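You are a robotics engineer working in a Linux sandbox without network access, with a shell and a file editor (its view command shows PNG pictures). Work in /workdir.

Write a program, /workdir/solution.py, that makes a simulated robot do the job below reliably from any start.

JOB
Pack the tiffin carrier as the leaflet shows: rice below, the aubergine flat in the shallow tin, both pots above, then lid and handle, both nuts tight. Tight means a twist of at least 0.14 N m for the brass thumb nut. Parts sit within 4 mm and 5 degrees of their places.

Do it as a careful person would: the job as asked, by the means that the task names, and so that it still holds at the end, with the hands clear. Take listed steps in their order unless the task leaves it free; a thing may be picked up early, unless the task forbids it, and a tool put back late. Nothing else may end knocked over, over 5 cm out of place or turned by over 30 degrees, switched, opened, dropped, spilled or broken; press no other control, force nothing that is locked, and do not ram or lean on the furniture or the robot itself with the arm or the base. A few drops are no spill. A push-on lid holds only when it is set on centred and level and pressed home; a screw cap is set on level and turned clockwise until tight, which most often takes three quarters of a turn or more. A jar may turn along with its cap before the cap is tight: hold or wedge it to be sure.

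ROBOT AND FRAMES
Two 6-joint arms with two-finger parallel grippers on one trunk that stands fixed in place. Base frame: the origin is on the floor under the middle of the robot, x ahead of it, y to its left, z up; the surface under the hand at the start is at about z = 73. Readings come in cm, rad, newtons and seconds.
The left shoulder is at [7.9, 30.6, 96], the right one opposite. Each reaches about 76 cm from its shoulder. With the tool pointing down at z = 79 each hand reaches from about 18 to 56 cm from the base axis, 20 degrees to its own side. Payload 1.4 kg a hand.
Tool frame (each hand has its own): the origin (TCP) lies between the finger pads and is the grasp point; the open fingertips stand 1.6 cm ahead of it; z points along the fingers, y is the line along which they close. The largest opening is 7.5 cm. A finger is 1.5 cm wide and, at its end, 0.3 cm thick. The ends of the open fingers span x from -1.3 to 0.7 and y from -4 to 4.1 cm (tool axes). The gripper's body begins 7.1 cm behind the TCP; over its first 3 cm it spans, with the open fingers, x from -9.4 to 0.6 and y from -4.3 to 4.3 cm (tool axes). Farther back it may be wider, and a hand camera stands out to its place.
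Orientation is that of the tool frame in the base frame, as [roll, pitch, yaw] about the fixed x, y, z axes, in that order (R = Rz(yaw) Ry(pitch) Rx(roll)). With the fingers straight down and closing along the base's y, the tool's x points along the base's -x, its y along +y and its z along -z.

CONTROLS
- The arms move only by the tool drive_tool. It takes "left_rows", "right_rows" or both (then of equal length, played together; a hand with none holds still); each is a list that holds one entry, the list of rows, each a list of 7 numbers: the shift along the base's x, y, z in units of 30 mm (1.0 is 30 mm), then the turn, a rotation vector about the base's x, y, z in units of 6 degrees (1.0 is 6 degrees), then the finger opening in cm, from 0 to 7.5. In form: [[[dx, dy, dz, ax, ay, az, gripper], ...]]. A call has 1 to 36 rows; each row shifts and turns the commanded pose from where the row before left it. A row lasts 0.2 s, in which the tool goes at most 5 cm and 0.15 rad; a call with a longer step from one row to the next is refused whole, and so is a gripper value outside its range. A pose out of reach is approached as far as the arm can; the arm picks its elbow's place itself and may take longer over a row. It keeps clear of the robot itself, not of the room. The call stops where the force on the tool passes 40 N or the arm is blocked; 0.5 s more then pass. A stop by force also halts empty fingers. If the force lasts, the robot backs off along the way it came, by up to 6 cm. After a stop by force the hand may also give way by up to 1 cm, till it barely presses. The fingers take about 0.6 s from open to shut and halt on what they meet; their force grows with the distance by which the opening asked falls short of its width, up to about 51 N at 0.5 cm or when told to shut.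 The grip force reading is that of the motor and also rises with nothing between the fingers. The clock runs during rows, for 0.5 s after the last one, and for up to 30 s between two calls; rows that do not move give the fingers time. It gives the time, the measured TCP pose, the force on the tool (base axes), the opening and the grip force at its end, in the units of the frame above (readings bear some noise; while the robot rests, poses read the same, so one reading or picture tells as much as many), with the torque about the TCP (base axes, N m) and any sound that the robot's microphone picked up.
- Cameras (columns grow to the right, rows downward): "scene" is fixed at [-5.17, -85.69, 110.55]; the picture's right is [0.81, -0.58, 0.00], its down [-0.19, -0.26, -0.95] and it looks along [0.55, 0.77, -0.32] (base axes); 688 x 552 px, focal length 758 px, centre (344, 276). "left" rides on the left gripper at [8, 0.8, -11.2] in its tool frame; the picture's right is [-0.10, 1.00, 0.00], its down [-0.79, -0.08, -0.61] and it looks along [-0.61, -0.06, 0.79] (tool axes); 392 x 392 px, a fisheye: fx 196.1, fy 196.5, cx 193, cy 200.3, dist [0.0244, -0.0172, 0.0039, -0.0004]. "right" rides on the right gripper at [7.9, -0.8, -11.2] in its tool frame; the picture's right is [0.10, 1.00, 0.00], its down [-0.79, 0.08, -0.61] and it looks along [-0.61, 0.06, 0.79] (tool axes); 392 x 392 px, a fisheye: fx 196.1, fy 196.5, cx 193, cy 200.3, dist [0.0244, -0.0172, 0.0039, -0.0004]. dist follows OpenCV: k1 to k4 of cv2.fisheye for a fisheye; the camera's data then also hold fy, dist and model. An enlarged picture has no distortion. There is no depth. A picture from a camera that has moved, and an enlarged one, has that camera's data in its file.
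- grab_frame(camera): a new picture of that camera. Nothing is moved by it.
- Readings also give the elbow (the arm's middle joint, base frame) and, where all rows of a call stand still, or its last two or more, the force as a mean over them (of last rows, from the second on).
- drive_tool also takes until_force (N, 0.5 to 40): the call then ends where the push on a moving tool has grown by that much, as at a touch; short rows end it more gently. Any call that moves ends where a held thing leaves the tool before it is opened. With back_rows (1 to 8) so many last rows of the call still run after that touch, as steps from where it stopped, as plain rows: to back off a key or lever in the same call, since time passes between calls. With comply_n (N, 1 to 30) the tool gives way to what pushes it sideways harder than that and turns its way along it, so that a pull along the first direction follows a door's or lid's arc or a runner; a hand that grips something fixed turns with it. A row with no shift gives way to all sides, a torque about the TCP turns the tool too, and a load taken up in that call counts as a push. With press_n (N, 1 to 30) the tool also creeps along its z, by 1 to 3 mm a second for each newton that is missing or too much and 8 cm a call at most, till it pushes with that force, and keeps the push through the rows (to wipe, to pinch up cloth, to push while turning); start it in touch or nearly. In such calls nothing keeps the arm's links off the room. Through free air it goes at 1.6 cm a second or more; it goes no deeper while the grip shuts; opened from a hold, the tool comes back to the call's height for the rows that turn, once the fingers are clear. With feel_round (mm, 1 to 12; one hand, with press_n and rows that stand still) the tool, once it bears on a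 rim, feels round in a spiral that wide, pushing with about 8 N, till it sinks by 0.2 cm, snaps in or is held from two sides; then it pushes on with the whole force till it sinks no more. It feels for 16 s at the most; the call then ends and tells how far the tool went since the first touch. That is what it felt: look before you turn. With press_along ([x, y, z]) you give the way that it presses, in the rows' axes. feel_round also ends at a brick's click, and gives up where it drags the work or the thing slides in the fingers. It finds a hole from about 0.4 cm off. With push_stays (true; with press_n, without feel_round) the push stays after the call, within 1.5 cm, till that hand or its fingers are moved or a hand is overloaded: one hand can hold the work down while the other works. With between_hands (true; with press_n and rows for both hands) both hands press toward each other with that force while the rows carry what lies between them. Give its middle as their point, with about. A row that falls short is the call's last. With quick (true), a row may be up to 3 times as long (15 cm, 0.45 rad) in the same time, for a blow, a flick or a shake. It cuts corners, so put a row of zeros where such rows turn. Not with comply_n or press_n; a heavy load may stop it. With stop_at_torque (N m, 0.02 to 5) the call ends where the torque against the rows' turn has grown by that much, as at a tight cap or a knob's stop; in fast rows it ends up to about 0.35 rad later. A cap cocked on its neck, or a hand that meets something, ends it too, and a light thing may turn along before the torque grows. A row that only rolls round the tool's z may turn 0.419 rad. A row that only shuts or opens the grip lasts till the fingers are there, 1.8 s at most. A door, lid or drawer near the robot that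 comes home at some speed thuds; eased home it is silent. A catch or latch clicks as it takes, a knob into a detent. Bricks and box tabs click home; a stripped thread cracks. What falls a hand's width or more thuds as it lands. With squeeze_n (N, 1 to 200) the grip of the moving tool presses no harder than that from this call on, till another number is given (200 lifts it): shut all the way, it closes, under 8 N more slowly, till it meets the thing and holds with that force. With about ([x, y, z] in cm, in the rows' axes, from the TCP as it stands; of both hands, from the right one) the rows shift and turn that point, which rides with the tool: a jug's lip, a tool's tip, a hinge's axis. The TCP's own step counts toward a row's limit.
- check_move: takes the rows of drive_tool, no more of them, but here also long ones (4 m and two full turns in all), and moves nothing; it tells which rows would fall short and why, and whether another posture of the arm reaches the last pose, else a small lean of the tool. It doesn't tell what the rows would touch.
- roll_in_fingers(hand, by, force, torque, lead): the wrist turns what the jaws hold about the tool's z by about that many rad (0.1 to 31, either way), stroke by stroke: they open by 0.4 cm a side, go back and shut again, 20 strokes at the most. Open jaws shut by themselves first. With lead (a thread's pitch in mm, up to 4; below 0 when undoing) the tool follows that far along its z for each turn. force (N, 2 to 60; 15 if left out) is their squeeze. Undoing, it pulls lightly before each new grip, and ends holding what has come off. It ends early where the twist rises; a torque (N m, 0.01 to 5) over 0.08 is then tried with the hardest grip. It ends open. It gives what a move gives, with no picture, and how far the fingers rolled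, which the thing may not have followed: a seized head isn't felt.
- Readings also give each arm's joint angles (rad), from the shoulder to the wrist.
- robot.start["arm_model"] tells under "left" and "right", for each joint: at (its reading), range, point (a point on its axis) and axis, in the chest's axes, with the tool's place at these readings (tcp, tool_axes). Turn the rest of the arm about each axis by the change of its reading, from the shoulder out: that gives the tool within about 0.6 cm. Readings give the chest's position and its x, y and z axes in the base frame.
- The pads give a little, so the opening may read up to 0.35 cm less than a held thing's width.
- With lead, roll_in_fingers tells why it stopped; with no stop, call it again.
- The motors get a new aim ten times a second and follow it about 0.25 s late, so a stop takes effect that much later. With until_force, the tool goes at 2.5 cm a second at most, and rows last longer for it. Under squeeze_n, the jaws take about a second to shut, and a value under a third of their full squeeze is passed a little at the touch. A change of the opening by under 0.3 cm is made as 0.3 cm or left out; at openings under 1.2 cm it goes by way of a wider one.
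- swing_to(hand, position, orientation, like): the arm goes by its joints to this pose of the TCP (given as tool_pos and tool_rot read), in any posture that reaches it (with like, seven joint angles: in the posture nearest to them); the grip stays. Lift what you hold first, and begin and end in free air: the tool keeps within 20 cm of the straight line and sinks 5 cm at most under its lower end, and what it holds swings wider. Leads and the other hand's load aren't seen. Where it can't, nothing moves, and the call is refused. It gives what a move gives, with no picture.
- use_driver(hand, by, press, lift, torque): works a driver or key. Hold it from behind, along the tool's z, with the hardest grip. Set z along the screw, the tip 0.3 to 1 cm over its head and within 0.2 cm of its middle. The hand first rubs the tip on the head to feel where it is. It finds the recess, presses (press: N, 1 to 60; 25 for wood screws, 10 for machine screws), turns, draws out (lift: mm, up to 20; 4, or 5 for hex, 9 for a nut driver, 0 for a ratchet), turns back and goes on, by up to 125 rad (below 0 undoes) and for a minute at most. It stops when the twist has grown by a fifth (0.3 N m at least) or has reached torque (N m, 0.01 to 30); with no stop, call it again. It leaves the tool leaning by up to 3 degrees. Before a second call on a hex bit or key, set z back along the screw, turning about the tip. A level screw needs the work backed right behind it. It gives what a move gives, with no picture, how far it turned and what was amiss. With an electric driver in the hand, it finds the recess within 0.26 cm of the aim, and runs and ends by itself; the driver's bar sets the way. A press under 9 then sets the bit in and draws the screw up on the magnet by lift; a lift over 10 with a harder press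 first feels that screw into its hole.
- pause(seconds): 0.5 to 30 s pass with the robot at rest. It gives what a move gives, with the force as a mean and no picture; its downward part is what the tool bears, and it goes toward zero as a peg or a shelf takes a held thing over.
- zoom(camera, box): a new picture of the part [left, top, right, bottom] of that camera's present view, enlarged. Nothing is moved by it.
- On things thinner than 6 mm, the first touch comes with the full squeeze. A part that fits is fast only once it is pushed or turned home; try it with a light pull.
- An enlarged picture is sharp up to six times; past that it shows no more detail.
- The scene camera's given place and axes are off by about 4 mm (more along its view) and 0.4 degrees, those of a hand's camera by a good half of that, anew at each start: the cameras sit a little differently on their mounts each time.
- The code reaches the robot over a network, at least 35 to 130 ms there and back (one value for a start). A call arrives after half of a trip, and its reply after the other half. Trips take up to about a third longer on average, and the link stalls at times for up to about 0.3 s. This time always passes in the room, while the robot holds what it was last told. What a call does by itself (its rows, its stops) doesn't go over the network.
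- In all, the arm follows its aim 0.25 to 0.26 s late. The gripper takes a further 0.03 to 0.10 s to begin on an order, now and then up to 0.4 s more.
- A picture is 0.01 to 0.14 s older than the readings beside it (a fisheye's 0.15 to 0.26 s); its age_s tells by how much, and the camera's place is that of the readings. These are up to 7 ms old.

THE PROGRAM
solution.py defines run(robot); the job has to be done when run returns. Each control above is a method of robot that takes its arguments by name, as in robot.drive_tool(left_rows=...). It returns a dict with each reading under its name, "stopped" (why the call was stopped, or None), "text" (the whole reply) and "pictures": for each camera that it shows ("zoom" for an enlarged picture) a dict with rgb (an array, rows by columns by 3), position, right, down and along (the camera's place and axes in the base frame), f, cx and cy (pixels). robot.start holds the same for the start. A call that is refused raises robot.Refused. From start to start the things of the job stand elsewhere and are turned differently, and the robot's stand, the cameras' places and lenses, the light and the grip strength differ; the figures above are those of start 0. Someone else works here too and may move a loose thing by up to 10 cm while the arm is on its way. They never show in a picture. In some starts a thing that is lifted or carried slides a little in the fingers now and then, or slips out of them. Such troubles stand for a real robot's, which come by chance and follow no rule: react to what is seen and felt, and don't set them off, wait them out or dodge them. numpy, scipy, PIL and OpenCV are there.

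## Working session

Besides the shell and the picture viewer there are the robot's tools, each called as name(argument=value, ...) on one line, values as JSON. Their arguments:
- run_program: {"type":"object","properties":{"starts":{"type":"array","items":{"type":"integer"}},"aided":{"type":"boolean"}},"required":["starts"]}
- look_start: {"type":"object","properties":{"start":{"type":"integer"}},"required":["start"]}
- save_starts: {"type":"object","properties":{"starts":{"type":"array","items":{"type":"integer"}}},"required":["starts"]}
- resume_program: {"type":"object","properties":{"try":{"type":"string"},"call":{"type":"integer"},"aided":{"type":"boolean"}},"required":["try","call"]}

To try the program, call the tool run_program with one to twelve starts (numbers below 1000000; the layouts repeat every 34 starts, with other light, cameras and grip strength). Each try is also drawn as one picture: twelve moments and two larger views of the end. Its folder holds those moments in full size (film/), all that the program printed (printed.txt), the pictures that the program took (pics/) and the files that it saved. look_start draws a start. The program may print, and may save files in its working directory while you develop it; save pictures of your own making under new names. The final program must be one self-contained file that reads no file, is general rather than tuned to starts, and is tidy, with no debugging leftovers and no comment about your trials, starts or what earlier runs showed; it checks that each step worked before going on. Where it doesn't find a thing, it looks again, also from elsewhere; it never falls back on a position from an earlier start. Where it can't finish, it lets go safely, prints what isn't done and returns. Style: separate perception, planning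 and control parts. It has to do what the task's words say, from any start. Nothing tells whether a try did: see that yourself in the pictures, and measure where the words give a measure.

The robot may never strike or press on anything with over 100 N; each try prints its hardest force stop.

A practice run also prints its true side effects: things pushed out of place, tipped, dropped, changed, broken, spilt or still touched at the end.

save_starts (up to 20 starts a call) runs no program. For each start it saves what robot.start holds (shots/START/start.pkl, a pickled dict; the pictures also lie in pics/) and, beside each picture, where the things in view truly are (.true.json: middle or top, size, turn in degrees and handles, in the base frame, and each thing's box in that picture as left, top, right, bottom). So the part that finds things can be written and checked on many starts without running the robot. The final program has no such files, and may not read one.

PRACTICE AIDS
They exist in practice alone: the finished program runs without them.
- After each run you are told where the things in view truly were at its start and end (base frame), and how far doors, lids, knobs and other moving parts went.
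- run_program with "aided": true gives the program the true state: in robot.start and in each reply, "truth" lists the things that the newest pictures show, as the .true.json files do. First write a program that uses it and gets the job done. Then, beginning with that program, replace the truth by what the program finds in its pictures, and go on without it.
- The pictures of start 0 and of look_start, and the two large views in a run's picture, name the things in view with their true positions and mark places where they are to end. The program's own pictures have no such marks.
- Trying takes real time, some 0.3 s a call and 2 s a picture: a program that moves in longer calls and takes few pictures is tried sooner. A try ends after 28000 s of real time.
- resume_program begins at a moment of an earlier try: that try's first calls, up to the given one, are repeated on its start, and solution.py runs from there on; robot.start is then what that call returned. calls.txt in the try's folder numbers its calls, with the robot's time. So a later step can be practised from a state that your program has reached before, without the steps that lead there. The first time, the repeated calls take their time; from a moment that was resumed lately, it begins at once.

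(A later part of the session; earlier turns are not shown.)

```bash
cd /workdir; P=1 W=250 tools/lg 10 1 | awk '/STEP pack ..dal/{f=1} f' | head -30 | sed 's/boar [0-9]* //g; s/plat [0-9]* //g; s/ F\[[^;]*//; s/; s([^;]*//g' | cut -c1-330
```

```text
[c384 p171] STEP pack ['dal']
[c384 p171] PICK dal pot right [64.8 -33.4 76.] hd0 ln33 room0.55; went right [64.8 -33.4 80.5] hd0 ln33 room0.50 off [.31 .02]; p171 fram 55 deep 72 ; p172 dal 50 
[c388 p173] confirm dal [65.4 -33.3 74.7] t0 err[.4 1.5 -.] T0; p173 dal 70 ; p174 dal 53 
[c391 p175] confirm dal [65.6 -33.4 74.7] t0 err[.6 1.4 -.] T0; grip right .0 -> 5.55 14.3
[c398 p175] SET DOWN dal pot [35.25 -2.79 74.05]; went right [35.4 -3.1 79.] hd107 ln33 room0.87 off [.8 .02]; p175 ~dal 67v100p100 ; p176 lid 79s10 fram 47 dal 65 bar 44 
[c401 p177] obs dal [35.2 -3.6 78.] t2 err[-.5 1.2 -.1] T1
[c403 p177] release dal [35.1 -2.7 75.8] t0 err[-.6 2.1 -2.3] T1; p177 fram 68 dal 68 ; p178 lid 86 fram 52 dal 49 bar 44 
[c407 p179] confirm dal [35.1 -2.8 75.7] t1 err[-.6 1.2 -.2] T0
[c407 p179] PICK dal pot left [35. -2.7 77.1] hd-29 ln0 room0.54; went right [29. -16. 99.5] hd71 ln55 room0.72 off [.48 .03]; p179 ~dal 71v100p95 ; went left [35. -2.7 81.6] hd-29 ln0 room0.45 off [.53 .01]; p180 fram 56 lid 79s10 bar! 40v14p63 dal 44 ; p181 fram 65 lid 75 dal 60 
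[c413 p182] confirm dal [35.4 -3. 75.7] t1 err[-.3 1. -.2] T0; p182 dal 60 ; p183 fram 68 lid 78 dal 59 
[c416 p184] confirm dal [35.4 -3. 75.7] t1 err[-.3 1. -.2] T0; grip left .0 -> 5.55 14.4
[c421 p184] INSERT dal pot left [37.2 9.3 85.6] hd60 ln0 room0.55; went left [37.2 9.3 95.5] hd60 ln0 room0.23 off [.59 .]; p184 dal 69 ; p185 fram 65 dal 68 bar 79 lid 91 ; p186 fram 66s13 dal! 65v86p7 
[c425 p187] obs dal rel [-3.3 .33 18.75] ax[.2 -1.2] y-45.5 TRUE [-3.4 .34 19.] t1 y-38.0; p187 fram 59s18 dal 72 ; p188 fram 68 bar 70 dal 63 lid 89 ; p189 fram 67s12 ~dal 64v86p74 
[c430 p190] obs dal rel [-3.07 -.23 14.53] ax[1.1 .9] y-45.0 TRUE [-3.13 -.24 14.6] t0 y-37.0; p190 fram 65 dal 57 ; p191 fram 71 bar 77 dal 63 lid 85 ; p192 fram 68 dal 67 
[c434 p193] obs dal rel [-2.77 -.04 13.71] ax[-.7 -1.] y-45.0 TRUE [-2.72 .01 13.7] t2 y-37.0; p193 fram 65 dal 54 ; p194 fram 74 lid 84 dal 62 ; p195 fram 68 dal 65 
[c443 p196] obs dal rel [-2.84 -.01 9.58] ax[-1.4 -.1] y-45.3 TRUE [-2.83 .02 9.7] t1 y-38.0
[c445 p196] release dal rel [-3.07 .1 8.5] ax[-.2 -.3] y-44.9 ; p196 fram 71 dal 62 ; p197 fram 65 bar 69 lid 90 dal 51 ; p198 fram 67 dal 60 
[c450 p199] obs dal rel [-2.85 -.35 8.27] ax[-.4 -1.2] y-44.9 TRUE [-2.97 -.36 8.7] t0 y-38.0
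[c450 p199] SETBACK the dal pot does not sit right
[c450 p199] PICK dal pot left [37.5 9. 85.5] hd61 ln0 room0.53; went left [37.5 9. 90.] hd61 ln0 room0.42 off [.43 .01]; p199 fram 68 ~dal 79v85p100 ; p200 fram 71 bar 70 lid 84 dal 58 
[c453 p201] confirm dal [37.6 9.2 84.2] t1 err[-.6 1.2 -.4] T0; p201 dal 75 ; p202 fram 70 bar 58 lid 85 dal 66 
[c456 p203] confirm dal [37.6 9.3 84.2] t1 err[-.6 1.3 -.4] T0; grip left .0 -> 5.59 11.5
[c462 p203] INSERT dal pot left [37. 9.1 85.6] hd60 ln-1 room0.54; p203 dal 71 ; p204 fram 74 lid 87 dal 66 ; p205 fram 68 dal 63s15 
[c465 p206] obs dal rel [-2.82 -.53 8.87] ax[-.8 -.9] y-44.8 TRUE [-3. -.51 9.1] t0 y-38.0; p206 fram 69 dal 74 ; p207 fram 70 bar 69 dal 64 lid 88 ; p208 fram 69 ~dal 61v82p82 
[c469 p209] obs dal rel [-2.95 -.04 14.36] ax[-.7 .1] y-44.8 TRUE [-2.94 -.03 14.4] t0 y-38.0; p209 fram 65 ~dal 63v95p98 ; p210 fram 71 bar 80 dal 67 lid 85 ; p211 fram 71 dal 65 
[c475 p212] obs dal rel [-2.98 -.02 13.72] ax[.1 -.8] y-44.7 TRUE [-2.96 -.01 13.8] t1 y-38.0; p212 fram 66 dal 57 ; p213 fram 71 lid 86 dal 61 ; p214 fram 68 ~dal 68v56p95 
[c481 p215] obs dal rel [-3.03 . 9.56] ax[1.2 -.8] y-44.7 TRUE [-2.99 -.01 9.6] t1 y-38.0
[c485 p215] release dal rel [-3.04 -.01 8.63] ax[-.1 .1] y-45.1 ; p215 fram 66 dal 65s11 ; p216 fram 63 bar 71 lid 88 dal 52 ; p217 fram 68 dal 52 
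[c490 p218] obs dal rel [-2.66 -.34 8.24] ax[-.2 -1.5] y-45.1 TRUE [-2.84 -.4 8.7] t0 y-37.0
[c490 p218] SETBACK the dal pot does not sit right
```

```bash
cd /workdir; P=1 W=250 tools/lg 10 16 | awk '/STEP pack ..bar/{f=1} f' | head -24 | sed 's/boar [0-9]* //g; s/plat [0-9]* //g; s/ F\[[^;]*//; s/; s([^;]*//g' | cut -c1-300
```

```text
[c279 p133] STEP pack ['bar']
[c279 p133] PICK handle right [31.7 -47.3 77.5] hd30 ln0 room0.97; went right [31.7 -47.3 82.] hd30 ln0 room0.83 off [.32 .01]; p133 fram 78 ~lid 90v97p100 ; p134 bar 77 fram! 39v72p100 chut 58 
[c283 p135] confirm bar [32. -47.2 75.5] t0 err[.2 . -.] T0; p135 bar 74 ; p136 bar 76 fram! 40v63p100 chut 73 
[c286 p137] confirm bar [31.8 -47.2 75.2] t2 err[. -. -.3] T0; grip right .0 -> 1.46 26.2
[c293 p137] INSERT handle right [31.2 -3.6 94.] hd-57 ln-1 room0.34; went right [31.2 -3.6 97.2] hd-57 ln-1 room0.21 off [.3 .02]; p137 ~bar 87v100p79 ; p138 bar 71 fram 80 ; p139 fram 51s12 ~bar 66v87p97 
[c297 p140] obs bar rel [.08 .03 19.19] ax[6.2 2.7] y0.5 TRUE [-.39 -.15 18.94] t2 y2.0; p140 fram 46 ~bar 53s10v74p75 ; p141 bar 63s16 fram 91 ; p142 fram 50 ~bar 68s12v90p82 
[c302 p143] obs bar rel [-.06 -.19 17.58] ax[-7.7 14.9] y0.7 TRUE [-.16 -.67 17.93] t5 y1.0; p143 fram 51 ~bar 57v78p67 ; p144 bar! 37v80p77 fram 80 ; p145 fram 53 ~bar 65s9v90p76 
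[c310 p146] obs bar rel [1.54 -2.34 17.87] ax[-1.3 16.6] y-2.2 TRUE [-.16 -1.04 17.93] t10 y1.0; p146 fram! 35v72p100 bar! 27v71p50 ; p147 bar! 32s14v68p60 fram! 31v59p100 ; p148 fram! 36s63v63p100 ~bar 72v87p89 
[c320 p149] obs bar rel [-.56 -.1 15.44] ax[-4.4 22.3] y4.5 TRUE [-.28 .9 16.63] t34 y1.0
[c327 p149] release bar rel [-.53 .47 14.11] ax[-3.7 20.1] y4.2 ; p149 fram! 34v30p100 ~bar 57v63p100 ; p150 bar 43 fram 60s17 ; p151 fram 53s21 ~bar 71s18v100p100 
[c332 p152] obs bar rel [-.31 1.02 16.06] ax[.3 42.5] y1.0 TRUE [-.42 .82 16.44] t48 y0.0
[c332 p152] SETBACK the handle does not sit right
[c332 p152] PICK handle left [28.3 -6.6 93.4] hd-51 ln16 room0.57; went right [26. -28. 99.5] hd78 ln35 room0.15 off [.56 .05]; p152 fram 59 ~bar 80s14v70p75 ; went left [28.3 -6.6 97.9] hd-51 ln16 room0.41 off [.16 .02]; p153 fram 46 bar! 21v100p55 ; p154 bar! 13v98p76 fram 68 
[c339 p155] SETBACK the handle is not where it was; went left [26. 25. 99.5] hd-79 ln55 room0.09 off [.33 .02]; p155 bar! 13v95p85 ; went right [22. -16. 99.5] hd30 ln15 room0.37 off [.25 .02]; p156 fram 54 
[c344 p157] discover right | missing ['bar']; went right [34. -4. 99.5] hd30 ln32 room0.76 off [.43 .02]; p157 fram 60 ; p158 fram 63 ; p159 ?bar! 29v100p100 ; p160 ?bar! 33v100p100 
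[c349 p161] discover right | missing ['bar']; went right [26. -28. 99.5] hd78 ln35 room0.15 off [.53 .01]; p161 ?bar! 24v100p100 ; went left [22. 10. 99.5] hd-30 ln15 room0.41 off [.36 .03]; p162 fram 53 ; p163 fram 62 
[c354 p164] discover left | missing ['bar']; went left [26. 25. 99.5] hd-79 ln55 room0.09 off [.26 .03]; p164 ?bar! 25v97p100 ; went right [34. -28. 99.5] hd0 ln32 room0.72 off [.53 .02]; p165 fram 55 ; p166 fram 64s12 chut 54 dal 62 ; p167 ?bar! 33v100p100 ; p168 ?bar! 34v100p100 
[c361 p169] discover right | missing ['bar']; went right [46. -16. 99.5] hd-0 ln32 room0.71 off [.5 .01]; p169 ?bar! 28v100p100 ; p170 chut 69 dal 60 ; p171 ?bar! 31v100p100 ; p172 ?bar! 32s16v100p100 
[c366 p173] discover right | missing ['bar']; went right [26. -28. 99.5] hd78 ln35 room0.15 off [.33 .02]; p173 ?bar! 34v100p100 ; went left [46. 16. 99.5] hd-30 ln32 room0.76 off [.63 .03]; p174 fram 53 ; p175 fram 60 roun 86 ; p176 ?bar! 30v100p100 
[c372 p177] discover left | missing ['bar']; went left [34. 28. 99.5] hd-30 ln32 room0.68 off [.3 .02]; p177 ?bar! 24v100p100 ; p178 fram 53 roun 66 
[c375 p179] discover left | missing ['bar']; went left [26. 25. 99.5] hd-79 ln55 room0.09 off [.39 .02]; p179 ?bar! 23v100p100 ; went right [28. -40. 99.5] hd-30 ln15 room0.40 off [.29 .02]; p180 fram 53 ; p181 fram 59 chut 53 ; p183 ?bar! 34v100p100 
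[c382 p184] discover right | missing ['bar']; went right [46. -40. 99.5] hd0 ln32 room0.75 off [.68 .03]; p184 ?bar! 29v100p87 ; p185 chut 54 dal 60 
[c385 p186] discover right | missing ['bar']; went right [26. -28. 99.5] hd78 ln35 room0.15 off [.56 .01]; p186 ?bar! 40v100p100 ; went left [22. 40. 99.5] hd30 ln15 room0.35 off [.35 .02]; p187 fram 49 ; p188 roun 73 ; p189 ?bar! 13v97p100 
[c391 p190] discover left | missing ['bar']; went left [46. 40. 99.5] hd0 ln32 room0.76 off [.53 .03]; p190 ?bar! 35v100p62 
```

```bash
cd /workdir; wc -l src/*.py
```

```text
   233 src/10_geometry.py
   192 src/20_shapes.py
   309 src/30_fit.py
   205 src/32_estimate.py
   225 src/34_eye.py
    55 src/40_kinematics.py
   122 src/42_grips.py
   298 src/44_plan.py
   103 src/50_arm.py
   189 src/52_handling.py
   158 src/60_job.py
   108 src/90_dev.py
  2197 total
```

```bash
cd /workdir; cat src/60_job.py; cat probes/nut3.py
```

```text
# =============================================================================
# The job
# =============================================================================

ATTEMPTS = 7


class Packer(Handler):
    """Goes through the leaflet's steps and checks each."""

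    def __init__(self, robot):
        super().__init__(robot)
        self.loose = [self.estimate.add(name, shape) for name, shape, _ in LEAFLET]

    def persist(self, step, *arguments):
        """Repeats a step until it reports that it is done."""
        reason = 'it took too many moves'
        for _ in range(ATTEMPTS):
            try:
                self.recover()
                if step(*arguments):
                    return
            except Setback as setback:
                reason = setback
                print(f'Trying again: {setback}')
        raise Setback(reason)

    def in_carrier(self, body):
        return inverse(self.carrier.pose) @ body.pose

    def set_up(self):
        """Brings the frame to where both hands can work above its rods."""
        goals = dict(zip(self.loose, (goal for _, _, goal in LEAFLET)))
        site, in_way = self.planner.site(goals.items())
        self.planner.watch(self.carrier.pose if site is None else site)
        if site is not None:
            for body in in_way:
                self.persist(self.clear_away, body, site)
            self.persist(self.move_frame, site)

    def clear_away(self, body, site):
        self.search([body], body.centre)
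        self.shift(body, self.planner.parking(body, None, site))
        return True

    def move_frame(self, site):
        frame, planner = self.carrier, self.planner
        self.search([frame], frame.centre)
        self.shift(frame, cheapest(planner.setting_down(hand, frame, [site], planner.pick_costs(hand, frame))[0]
                                   for hand in self.arms))
        return True

    def pack(self, shape, goal):
        """Puts a thing of some shape into its place, or brings it a move nearer to that."""
        bodies = [body for body in self.loose if body.shape is shape]
        for body in [self.carrier, *bodies]:
            self.search([body], body.centre)
        goal = self.planner.roomiest(shape, goal)
        body = next((body for body in bodies if self.on_carrier(body)), None)
        if body:
            move = cheapest(self.planner.reseating(hand, body, goal) for hand in self.arms)
        else:
            moves = {body: cheapest(self.planner.packing(hand, body, goal) for hand in self.arms) for body in bodies}
            body = min(bodies, key=lambda body: moves[body].cost)
            move = moves[body]
            parking = self.planner.parking(body, goal) if move.cost > DETOUR + 2 else NO_MOVE
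            if parking.cost + DETOUR < move.cost:
                self.shift(body, parking)
                return False
        if not np.isfinite(move.cost):
            raise Setback(f'no grip suits the {body.name}')
        arm = self.arms[move.hand]
        self.pick(arm, body, move.grip, 0.8 if self.on_carrier(body) else 2.5)
        self.insert(arm, body, move.goal)
        self.estimate.merge(body, self.carrier, levelled(self.in_carrier(body), goal[2, 3]))
        self.loose.remove(body)
        return True

    def aim(self, body, goal, height):
        """The tool's pose with a held thing so high above its place, and the point of the tool that counts."""
        return (self.carrier.pose @ raised(goal, height) @ inverse(body.local),
                carry(body.local, EZ * HOLES.get(body.shape, 0)))

    def line_up(self, arm, body, goal, height, tolerance):
        target, centre = self.aim(body, goal, height)
        arm.settle(target, tolerance, centre, ROD_X if body.shape.symmetry else 0)

    def lower(self, arm, body, goal, height, speed):
        target, centre = self.aim(body, goal, height)
        arm.approach(target, speed, centre)

    def hover(self, arm, body, goal, entry):
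        """Lines a held thing up just above the height at which it first meets the carrier."""
        for height, tolerance in ((1.2, 0.15), (0.5, 0.08)):
            self.line_up(arm, body, goal, entry + height, tolerance)
            if not self.observe(arm, body):
                raise Setback(f'the {body.name} is not to be seen in the fingers')
        self.line_up(arm, body, goal, entry + 0.3, 0.05)

    def threaded(self, body):
        holes = carry(self.in_carrier(body), ring(ROD_X, HOLES[body.shape], 2))
        return holes[:, 2].max() < ROD_HEIGHT - 0.6 and apart(self.in_carrier(body), np.eye(4)) < 0.7

    def thread(self, arm, body, goal):
        """Gets a part's holes over the tips of the rods."""
        entry = ROD_HEIGHT - goal[2, 3] - HOLES[body.shape]
        for _ in range(4):
            self.hover(arm, body, goal, entry)
            self.lower(arm, body, goal, entry - 1.2, SLOW / 2)
            self.estimate.loosen(body, body.shape.spread(0.15, 0.15, 3, 1))
            if self.observe(arm, body) and self.threaded(body):
                return
            arm.follow([raised(arm.hand.pose, 2.5)], SLOW)
            self.observe(arm, body)
        raise Setback(f'the {body.name} does not go over the rods')

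    def insert(self, arm, body, goal):
        rise = OVER_RODS - goal[2, 3]
        if not self.on_carrier(body):
            self.reach(arm, self.aim(body, goal, rise)[0])
            self.observe(arm, body)
            self.line_up(arm, body, goal, rise - 0.3, 0.3)
        else:
            self.observe(arm, body)
        if body.shape not in HOLES:
            self.hover(arm, body, goal, self.carrier.shape.face[0, 2] - goal[2, 3])
        elif not self.threaded(body):
            self.thread(arm, body, goal)
        if self.in_carrier(body)[2, 3] > goal[2, 3] + 2:
            self.lower(arm, body, goal, 0.9, 1.5 * SLOW)
            self.observe(arm, body)
        self.line_up(arm, body, goal, 0.5, 0.1)
        self.lower(arm, body, goal, -0.15, SLOW / 2)
        self.release(arm, body, rise)
        self.estimate.loosen(self.carrier, spread_of(0.2, 0.005, 0.02, 1))
        self.estimate.loosen(body, body.shape.spread(0.2, 0.2, 2, 1))
        if not self.observe(arm, body):
            body.known = False
        off = (self.in_carrier(body) - goal)[:3, 3]
        if not body.known or np.hypot(*off[:2]) > (0.7 if body.shape is ROUND else 0.35) or abs(off[2]) > 0.35 \
                or tilt_of(self.in_carrier(body)) > 4 * DEG:
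            raise Setback(f'the {body.name} does not sit right')


def run(robot):
    packer = Packer(robot)
    steps = list(LEAFLET)
    try:
        packer.get_bearings()
        packer.search([packer.carrier, *packer.loose])
        packer.set_up()
        for _, shape, goal in LEAFLET:
            packer.persist(packer.pack, shape, goal)
            steps.pop(0)
    except Setback as setback:
        print(f'Gave up ({setback}). Not done: {", ".join(name for name, _, _ in steps)}.')
    for arm in packer.arms.values():
        packer.rest(arm)
_ins = Packer.insert
def _insert(s, arm, body, goal):
    if body.shape is not NUT: return _ins(s, arm, body, goal)
    sd = arm.side; oe = s.other(arm).eye; est = s.estimate
    def tr():
        D.truth = D.last.get('truth') or D.truth
        t, f = _true(body), _true(s.carrier)
        if not t or not f: return np.array([0, 0, -1.]), 0, 0, None
        return min((np.subtract(t['centre'], f['centre']) - rot(EZ * f['yaw'] * DEG) @ (x, 0, 0) - EZ * 9.4 for x in (7.4, -7.4)), key=np.linalg.norm), round(t['yaw']), t['tilt'], (*f['centre'][:2], round(f['yaw']), f['tilt'])
    def say(tag):
        r = D.last
        L(tag, *tr(), 'F', np.round(r.get(sd + '_mean force', r.get(sd + '_contact_force'))), 'T', r.get(sd + '_wrist_torque'), 'z', r.get(sd + '_tool_pos')[2], 'hd', round(heading(arm.hand, arm.hand.pose) / DEG),
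          *[q[:70] for q in r['text'].split('\n') if not q.startswith(('left', 'right', 'chest', 't:'))])
    def pic():
        oe.track(oe.close_up(body.centre, 3), s.carrier)
    rise = OVER_RODS - goal[2, 3]; entry = ROD_HEIGHT - goal[2, 3]
    s.reach(arm, s.aim(body, goal, rise)[0]); s.observe(arm, body)
    s.hover(arm, body, goal, entry); say('hover')
    offs = [(.3, 0), (0, -.3), (-.2, .2), (0, 0), (0, 0)]
    for k, off in enumerate(offs):
        for _ in range(3):
            e = tr()[0] - (*off, .2)
            if np.hypot(*e[:2]) > 2: raise RuntimeError('far')
            if np.hypot(*e[:2]) < .12 and abs(e[2]) < .15: break
            arm.nudge(body.local[:3, 3], -e.clip(-.5, .5), 0)
        say('at')
        arm.play([STILL] * 5, press_n=5, feel_round=5); say('feel'); pic()
        if k >= 3 and tr()[0][2] < -.7: break
        for _ in range(2): arm.nudge(body.local[:3, 3], EZ * min(.8, .5 - tr()[0][2]), 0); say('pull')
        if tr()[0][2] < -.7:
            arm.nudge(body.local[:3, 3], -EZ * 1.1, 0); say('locked'); break
        arm.nudge(body.local[:3, 3], EZ * (.4 - tr()[0][2]), 0)
    s.estimate.loosen(body, NUT.spread(.1, .2, 2, 0)); s.observe(arm, body)
    seat = pose(goal[:3, 3]); gr = GRIPS[NUT]
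    arm.grip(gr.after); say('opened')
    est.put(body, levelled(seat, ROD_HEIGHT - NUT_SLIP), NUT.spread(.05, .05, .1, 0), s.carrier)
    mv = s.planner.stroke(arm.hand, body, seat); L('stroke', mv.cost, mv.goal)
    def back():
        arm.grip(gr.after)
        a = heading(arm.hand, arm.hand.pose) - heading(arm.hand, body.pose @ mv.grip)
        arm.swivel(body.pose, a, .38); est.loosen(s.carrier, spread_of(.2, .005, .02, 1.5)); est.loosen(body, NUT.spread(.02, .02, .1, 0))
        arm.eye.look(); arm.settle(body.pose @ mv.grip, .15, carry(inverse(mv.grip), EZ), 0, 3); arm.grip(0, gr.squeeze); say(f'gripped {body.local[2,3]-17.2:.2f}')
    for k in range(30):
        back()
        h = heading(arm.hand, arm.hand.pose)
        st = arm.swivel(body.pose, mv.goal, [.13, .25][k % 2], stop_at_torque=.12); say('stroke')
        body.local = raised(body.local, -(h - heading(arm.hand, arm.hand.pose)) * PITCH / 2 / np.pi)
        if st and tr()[0][2] < -1.45 or tr()[0][2] < -2.05: break
    pic(); back(); arm.opening = 1; arm.grip(0, 200)
    for k in range(14):
        arm.swivel(body.pose, .08, .08); say('step')
    arm.grip(gr.after); say('end'); pic()
    raise RuntimeError('end of probe')
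Packer.insert = _insert
def _nut(robot):
    if robot.start['t'] < 1:
        p = Packer(robot); p.get_bearings(); p.search([p.carrier, *p.loose]); p.set_up()
    else:
        p = _unmerge(_U(open('/workdir/runs/010_start26/state_355.pkl', 'rb')).load())
    p.persist(p.pack, *LEAFLET[10][1:])
PROBES['all'] = _nut
ATTEMPTS = 3
```

```bash
cd /workdir; cat src/10_geometry.py src/20_shapes.py
```

```text
"""Packs the tiffin carrier as its leaflet shows.

Lengths are in cm, angles in rad, poses are 4 x 4 matrices in the base frame.
The file has five parts: geometry, the shapes of the things, perception,
planning and control; the steps of the job follow at the end.
"""
import itertools
from collections import namedtuple
from functools import cache

import cv2
import numpy as np
from scipy.spatial import ConvexHull
from scipy.spatial.transform import Rotation

cv2.setNumThreads(1)

# =============================================================================
# Geometry
# =============================================================================

DEG = np.pi / 180
EX, EY, EZ = np.eye(3)


def unit(v):
    v = np.asarray(v, float)
    return v / (np.linalg.norm(v, axis=-1, keepdims=True) + 1e-12)


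def wrap(angle):
    return (angle + np.pi) % (2 * np.pi) - np.pi


def skew(v):
    return np.array([[0, -v[2], v[1]], [v[2], 0, -v[0]], [-v[1], v[0], 0.0]])


def rot(vector):
    return cv2.Rodrigues(np.asarray(vector, float))[0]


def rotvec(matrix):
    return Rotation.from_matrix(matrix).as_rotvec()


def pose(position=(0, 0, 0), rotation=None):
    result = np.eye(4)
    result[:3, 3] = position
    if rotation is not None:
        result[:3, :3] = rotation
    return result


def upright(x, y, z, yaw=0.0):
    return pose((x, y, z), rot(EZ * yaw))


def inverse(frame):
    return pose(-frame[:3, 3] @ frame[:3, :3], frame[:3, :3].T)


def carry(frame, points):
    """Takes points given in a frame into that frame's parent."""
    return np.asarray(points, float) @ frame[:3, :3].T + frame[:3, 3]


def twist(vector):
    """The pose for six numbers: a shift, then a rotation vector."""
    return pose(vector[:3], rot(vector[3:]))


def untwist(frame):
    return np.r_[frame[:3, 3], rotvec(frame[:3, :3])]


def adjoint(frame):
    """Takes a small twist given in a frame into that frame's parent."""
    result = np.zeros((6, 6))
    result[:3, :3] = result[3:, 3:] = frame[:3, :3]
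    result[:3, 3:] = skew(frame[:3, 3]) @ frame[:3, :3]
    return result


def raised(frame, height):
    """One pose or many, lifted by one height or many."""
    return frame + np.multiply.outer(height, pose(EZ) - np.eye(4))


def turned(yaw):
    return upright(0, 0, 0, yaw)


def yaw_of(frame):
    return np.arctan2(frame[1, 0], frame[0, 0])


def tilt_of(frame):
    return np.arccos(np.clip(frame[2, 2], -1, 1))


def tipping(axis):
    """The shortest rotation that takes z to an axis."""
    axis = unit(axis)
    return rot(unit(np.cross(EZ, axis) + 1e-9 * EX) * np.arccos(np.clip(axis[2], -1, 1)))


def levelled(frame, height=0.0):
    return pose((*frame[:2, 3], height), tipping(frame[:3, 2]).T @ frame[:3, :3])


def gap(first, second):
    """Distance and angle between two poses."""
    return (np.linalg.norm(second[:3, 3] - first[:3, 3]),
            np.linalg.norm(rotvec(second[:3, :3] @ first[:3, :3].T)))


def apart(first, second):
    """The level distance between two poses, or many."""
    return np.linalg.norm((second - first)[..., :2, 3], axis=-1)


def between(first, second, share):
    turn = rotvec(second[:3, :3] @ first[:3, :3].T)
    return pose(first[:3, 3] + share * (second[:3, 3] - first[:3, 3]),
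                rot(share * turn) @ first[:3, :3])


def ring(radius, height, count):
    angle = np.linspace(0, 2 * np.pi, count, endpoint=False)
    return np.c_[radius * np.cos(angle), radius * np.sin(angle), np.full(count, height)]


class Tube:
    """A cylinder, with or without a bore, along the z axis of its own frame.

    `edges` names what a picture shows of it: T and B are the outer edges at
    the top and the bottom, t and b those of the bore, S the two flanks.
    """

    def __init__(self, radius, bottom, top, edges='', bore=0.0, frame=None):
        self.radius, self.bottom, self.top = radius, bottom, top
        self.edges, self.bore = edges, bore
        self.frame = np.eye(4) if frame is None else frame
        self.inverse = inverse(self.frame)

    def moved(self, frame):
        return Tube(self.radius, self.bottom, self.top, self.edges, self.bore, frame @ self.frame)

    def outline(self, eye):
        """Curves seen from a point, each as (points, tangents)."""
        curves = []
        for letter in self.edges.replace('S', ''):
            radius = self.radius if letter.isupper() else self.bore
            height = self.top if letter in 'Tt' else self.bottom
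            points = ring(radius, height, int(28 * radius ** 0.6))
            curves.append((points, np.cross(EZ, points) / radius))
        eye = carry(self.inverse, eye)
        reach = np.hypot(eye[0], eye[1])
        if 'S' in self.edges and reach > 1.2 * self.radius:
            count = max(3, int(4 * (self.top - self.bottom) ** 0.7))
            heights = self.bottom + (np.arange(count) + 0.5) / count * (self.top - self.bottom)
            for sign in (1, -1):
                angle = np.arctan2(eye[1], eye[0]) + sign * np.arccos(self.radius / reach)
                flank = self.radius * np.array([np.cos(angle), np.sin(angle), 0])
                curves.append((flank + np.outer(heights, EZ), np.tile(EZ, (count, 1))))
        return [(carry(self.frame, p), t @ self.frame[:3, :3].T) for p, t in curves]

    def hides(self, eye, points, margin):
        """Which lines of sight pass through the tube, grown by a margin."""
        start = carry(self.inverse, points)
        ray = carry(self.inverse, eye) - start + 1e-9
        ends = (np.array([[self.bottom - margin], [self.top + margin]]) - start[:, 2]) / ray[:, 2]
        a = (ray[:, :2] ** 2).sum(1)
        b = (ray[:, :2] * start[:, :2]).sum(1)
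        c = (start[:, :2] ** 2).sum(1)
        root = np.sqrt(np.maximum(b * b - a * (c - (self.radius + margin) ** 2), 0))
        enter = np.maximum(np.maximum(ends.min(0), (-b - root) / a), 0)
        leave = np.minimum(np.minimum(ends.max(0), (-b + root) / a), 1)
        widest = np.maximum((a * enter + 2 * b) * enter, (a * leave + 2 * b) * leave) + c
        return (enter < leave) & (widest > max(self.bore - margin, 0) ** 2)

    def skin(self):
        heights = np.linspace(self.bottom, self.top, 2 + int((self.top - self.bottom) / 2))
        return carry(self.frame, np.vstack([ring(self.radius, z, 3 + int(4 * self.radius)) for z in heights]))

    def distance(self, points):
        points = carry(self.inverse, points)
        radius = np.hypot(points[..., 0], points[..., 1])
        across = np.maximum(radius - self.radius, self.bore - radius if self.bore else -np.inf)
        along = np.maximum(points[..., 2] - self.top, self.bottom - points[..., 2])
        return np.hypot(across.clip(0), along.clip(0)) + np.maximum(across, along).clip(max=0)


class Hull:
    """A convex solid; `edges` holds the ends of each edge that a picture shows."""

    def __init__(self, corners, edges=()):
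        self.corners = np.array(corners, float)
        self.planes = np.unique(ConvexHull(self.corners).equations.round(6), axis=0)
        self.edges = np.array(edges, float).reshape(-1, 2, 3)

    def moved(self, frame):
        return Hull(carry(frame, self.corners), carry(frame, self.edges))

    def outline(self, eye):
        curves = []
        for start, end in self.edges:
            count = max(3, int(4 * np.linalg.norm(end - start) ** 0.7))
            points = start + np.outer((np.arange(count) + 0.5) / count, end - start)
            curves.append((points, np.tile(unit(end - start), (count, 1))))
        return curves

    def hides(self, eye, points, margin):
        outside = points @ self.planes[:, :3].T + self.planes[:, 3] - margin
        slope = (eye - points) @ self.planes[:, :3].T + 1e-9
        crossing = -outside / slope
        enter = np.where(slope < 0, crossing, 0).max(1).clip(0)
        leave = np.where(slope > 0, crossing, 1).min(1).clip(max=1)
        return enter < leave

    def skin(self):
        ends = np.array(list(itertools.combinations(self.corners, 2)))
        return np.linspace(ends[:, 0], ends[:, 1], 2 + int(np.ptp(self.corners, axis=0).max() / 3)).reshape(-1, 3)

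    def distance(self, points):
        return (points @ self.planes[:, :3].T + self.planes[:, 3]).max(-1)


def box(xs, ys, zs, border=()):
    return Hull(list(itertools.product(xs, ys, zs)), list(zip(border[:-1], border[1:])))


# =============================================================================
# Shapes: each stands on the origin of its own frame, with its axis along z
# =============================================================================

TABLE_Z = 73.0
BOARD_HALF, BOARD_HEIGHT = np.array([19.0, 39.0]), 1.2
BOARD_Z = TABLE_Z + BOARD_HEIGHT
ROD_X, ROD_HEIGHT, PLATE_HEIGHT = 7.4, 17.2, 0.5
TIN_RADIUS, TIN_BORE, TIN_FLOOR = 6.25, 6.0, 0.3
EAR_TOP, EAR_BOTTOM = 0.43, 1.43  # below a tin's rim
LID_PLUG, BAR_PLATE = 0.6, 0.3
NUT_SLIP, PITCH = 0.9, 0.1  # a nut slips so far over its rod before the thread takes
ENDS = (1, -1)


class Shape:
    """The solids of a thing, and the points of its level face that show its paint.

    It looks the same after each of `symmetry` equal turns; 0 means any turn.
    """

    def __init__(self, solids, radius, height, paint=None, face=(), symmetry=2, roughness=0.015):
        self.solids, self.radius, self.height = solids, radius, height
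        self.paint, self.face = paint, np.reshape(face, (-1, 3))
        self.symmetry, self.roughness = symmetry, roughness
        self.middle = EZ * height / 2
        self.extent = np.hypot(radius, height / 2)

    def distance(self, points):
        return np.min([solid.distance(points) for solid in self.solids], axis=0)

    def hides(self, eye, points, margin):
        return np.any([solid.hides(eye, points, margin) for solid in self.solids], axis=0)

    def outline(self, eye):
        """Points, their tangents and the number of the curve that each lies on."""
        curves = [curve for solid in self.solids for curve in solid.outline(eye)]
        points, tangents = (np.vstack(part) for part in zip(*curves))
        return points, tangents, np.repeat(np.arange(len(curves)), [len(c[0]) for c in curves])

    def skin(self):
        """Points all over the surface."""
        return np.vstack([solid.skin() for solid in self.solids])

    def spread(self, across, up, tilt, turn):
        """The covariance of a pose that is unsure by so many cm and degrees."""
        return spread_of(across, up, tilt, turn if self.symmetry else 0.01)

    def vagueness(self, eye):
        """The covariance that a rough outline leaves to a fit: along the line of sight, and in tilt."""
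        share, shift = self.roughness / self.radius, adjoint(pose(self.middle))
        result = spread_of(0.015, 0.015, max(0.05, 100 * share - 0.15), 0.05)
        result[:3, :3] += share ** 2 * np.outer(eye - self.middle, eye - self.middle)
        return shift @ result @ shift.T

    def joined(self, other, frame):
        """This shape with another one fixed to it."""
        covers = np.ptp(other.face, axis=0)[:2].min() > TIN_RADIUS
        return Shape(self.solids + [solid.moved(frame) for solid in other.solids], self.radius,
                     max(self.height, frame[2, 3] + other.height), 'any',
                     carry(frame, other.face) if covers else self.face)


def spread_of(across, up, tilt, turn):
    return np.diag(np.square([across, across, up, tilt * DEG, tilt * DEG, turn * DEG]))


def at_rod(end, height=0.0):
    return pose((end * ROD_X, 0, height))


def disc(radius, height):
    return np.vstack([ring(radius, height, 20), ring(0.6 * radius, height, 10)])


def strip(xs, ys, height):
    return np.array([(x, y, height) for x in xs for y in ys])


def slab(half, bottom, top):
    rim = [(x * half[0], y * half[1], top) for x, y in ((1, 1), (1, -1), (-1, -1), (-1, 1), (1, 1))]
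    return box((-half[0], half[0]), (-half[1], half[1]), (bottom, top), rim)


def flat_shape(half, height, paint):
    spots = np.linspace(-0.85, 0.85, 8)
    return Shape([slab(half, 0, height)], np.hypot(*half), height, paint,
                 strip(half[0] * spots, half[1] * spots, height), roughness=0.05)


def rod_solids(end):
    return [Tube(0.3, PLATE_HEIGHT, 14.8, 'S', frame=at_rod(end)),
            Tube(0.3, 14.8, ROD_HEIGHT - 0.12, 'S', frame=at_rod(end)),
            Tube(0.23, ROD_HEIGHT - 0.12, ROD_HEIGHT, 'T', frame=at_rod(end))]


def frame_shape():
    solids = [Tube(6.6, 0, PLATE_HEIGHT, 'T')]
    for end in ENDS:
        tab = [(end * x, y, PLATE_HEIGHT) for x, y in ((6.6, 1.2), (8.6, 1.2), (8.6, -1.2), (6.6, -1.2))]
        solids += [box((end * 6.3, end * 8.6), (-1.2, 1.2), (0, PLATE_HEIGHT + 0.04), tab),
                   *rod_solids(end)]
    return Shape(solids, 8.7, ROD_HEIGHT, 'steel', disc(6.1, PLATE_HEIGHT))


def tin_shape(height, paint='empty', filled=TIN_FLOOR):
    solids = [Tube(TIN_RADIUS, 0, height - 0.03, 'Tt', TIN_BORE), Tube(5.96, 0, filled, 'T')]
    ear = (height - EAR_BOTTOM, height - EAR_TOP)
    for end in ENDS:
        solids += [Tube(0.95, *ear, 'Tt', 0.405, at_rod(end)),
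                   box((end * 6.2, end * 6.7), (-0.5, 0.5), (ear[0], ear[1] + 0.05))]
    return Shape(solids, 8.4, height, paint, disc(5.6, height))


def pot_shape(paint):
    return Shape([Tube(2.8, 0, 3.37, 'TtBS', 2.62), Tube(2.6, 0, 2.0)], 2.8, 3.4,
                 paint, disc(2.25, 3.4), symmetry=0)


def bar_shape():
    across = pose(EZ * 4.2, rot(EY * np.pi / 2))
    solids = [slab((8.6, 1.2), 0, BAR_PLATE), Tube(0.75, -1.85, 1.85, 'STB', frame=across),
              Tube(0.3, -2.9, 2.9, frame=across)]
    for end in ENDS:
        solids += [Tube(0.45, BAR_PLATE - 0.01, BAR_PLATE, 'T', frame=at_rod(end)),
                   Tube(0.3, BAR_PLATE, 4.0, frame=pose(EX * end * 2.9))]
    return Shape(solids, 8.7, 4.95, 'steel',
                 strip((-8.2, -6.4, -4.6, 4.6, 6.4, 8.2), (-0.7, 0.7), BAR_PLATE))


# A finger's cross-sections in the tool's frame: z, least x, greatest x, thickness.
FINGER = [(1.57, -0.65, 0.4, 0.22), (0.0, -1.9, 0.5, 0.48), (-1.4, -2.85, 0.55, 0.72),
          (-3.3, -4.0, 0.6, 1.52), (-4.8, -9.4, 0.6, 2.2), (-6.5, -9.4, 0.6, 2.5)]


@cache
def hand_shape(opening):
    """The gripper in the tool's frame."""
    solids = [box((-9.4, 0.6), (-4.5, 4.5), (-8.4, -6.5)), Tube(3.2, -27, -8.4, frame=pose(-4.4 * EX)),
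              box((6.7, 10.0), (-2.2, 2.2), (-13.7, -12.0))]
    for end, pair in itertools.product(ENDS, zip(FINGER[:-1], FINGER[1:])):
        near, far = ([(x, end * (opening / 2 + y), z) for x, y in
                      ((back, 0), (back, 0.6 * thick), (front, thick), (front, 0))]
                     for z, back, front, thick in pair)
        edges = [(near[0], far[0]), (near[2], far[2])] if far[0][2] > -4 else []
        if pair[0] is FINGER[0]:
            edges.append((near[3], near[2]))
        solids.append(Hull(near + far, edges))
    shape = Shape(solids, 11.0, 30.0)
    shape.middle = -12 * EZ
    return shape


# The robot's own stand in the base frame; the table, leaflet and shelf in the board's frame.
STAND = Shape([box((-20, 16), (-44, 44), (80, 86.5))], 200.0, 100.0)
FURNITURE = Shape([box((-40, 80), (-90, 90), (-20, 0)), box((22, 50), (-21, 21), (0, 27)),
                   box((-40, 80), (-90, -57), (0, 90))], 200.0, 100.0)
BOARD = flat_shape(BOARD_HALF, BOARD_HEIGHT, 'board')
PLATTER = flat_shape((11.75, 3.7), 0.6, 'china')
FIXED = (BOARD, PLATTER)
FRAME = frame_shape()
RICE_TIN, SHALLOW_TIN, DEEP_TIN = tin_shape(4.8, 'rice', 3.05), tin_shape(3.0), tin_shape(4.8)
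ROUND = Shape([Tube(2.38, 0, 1.7, 'TBS')], 2.45, 1.7, 'aubergine', disc(1.9, 1.7), 0, 0.06)
DAL_POT, CHUTNEY_POT = pot_shape('dal'), pot_shape('chutney')
LID = Shape([Tube(6.35, LID_PLUG, 0.75, 'T'), Tube(5.9, 0, LID_PLUG), Tube(0.75, 0.75, 1.55),
             Tube(1.3, 1.55, 2.43, 'TS'), Tube(0.6, 2.43, 2.7)], 6.35, 2.7,
            'steel', disc(5.9, 0.75), symmetry=0)
BAR = bar_shape()
NUT = Shape([Tube(1.22, 0.6, 1.6, 'TBt', 0.32), Tube(1.28, 0.7, 1.5, 'S', 1.27), Tube(0.7, 0, 0.6, 'BS')],
            1.3, 1.6, 'brass', np.vstack([(0, 1.0, 1.6), disc(0.85, 1.2)]), 0, 0.05)

# The leaflet's steps: each part with its place in the frame.
SHALLOW_Z = PLATE_HEIGHT + RICE_TIN.height
DEEP_Z = SHALLOW_Z + SHALLOW_TIN.height
LID_Z = DEEP_Z + DEEP_TIN.height - LID_PLUG
BAR_Z = LID_Z + LID.height
LEAFLET = [
    ('rice tin', RICE_TIN, pose(EZ * PLATE_HEIGHT)),
    ('shallow tin', SHALLOW_TIN, pose(EZ * SHALLOW_Z)),
    *(('aubergine round', ROUND, pose((y, x, z))) for x, y, z in ring(3.15, SHALLOW_Z + TIN_FLOOR, 3)),
    ('deep tin', DEEP_TIN, pose(EZ * DEEP_Z)),
    ('dal pot', DAL_POT, pose((-2.96, 0, DEEP_Z + TIN_FLOOR))),
    ('chutney pot', CHUTNEY_POT, pose((2.96, 0, DEEP_Z + TIN_FLOOR))),
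    ('lid', LID, pose(EZ * LID_Z)),
    ('handle', BAR, pose(EZ * BAR_Z)),
    *(('nut', NUT, at_rod(end, BAR_Z + BAR_PLATE)) for end in ENDS),
]
PACKED = FRAME.joined(Shape([Tube(6.4, 0, BAR_Z)], 6.4, BAR_Z, face=disc(6, BAR_Z)), np.eye(4))
# For the parts that go over the rods, the height at which their holes begin.
HOLES = {BAR: 0.0, NUT: 0.0, **{tin: tin.height - EAR_BOTTOM for tin in (RICE_TIN, SHALLOW_TIN, DEEP_TIN)}}
```

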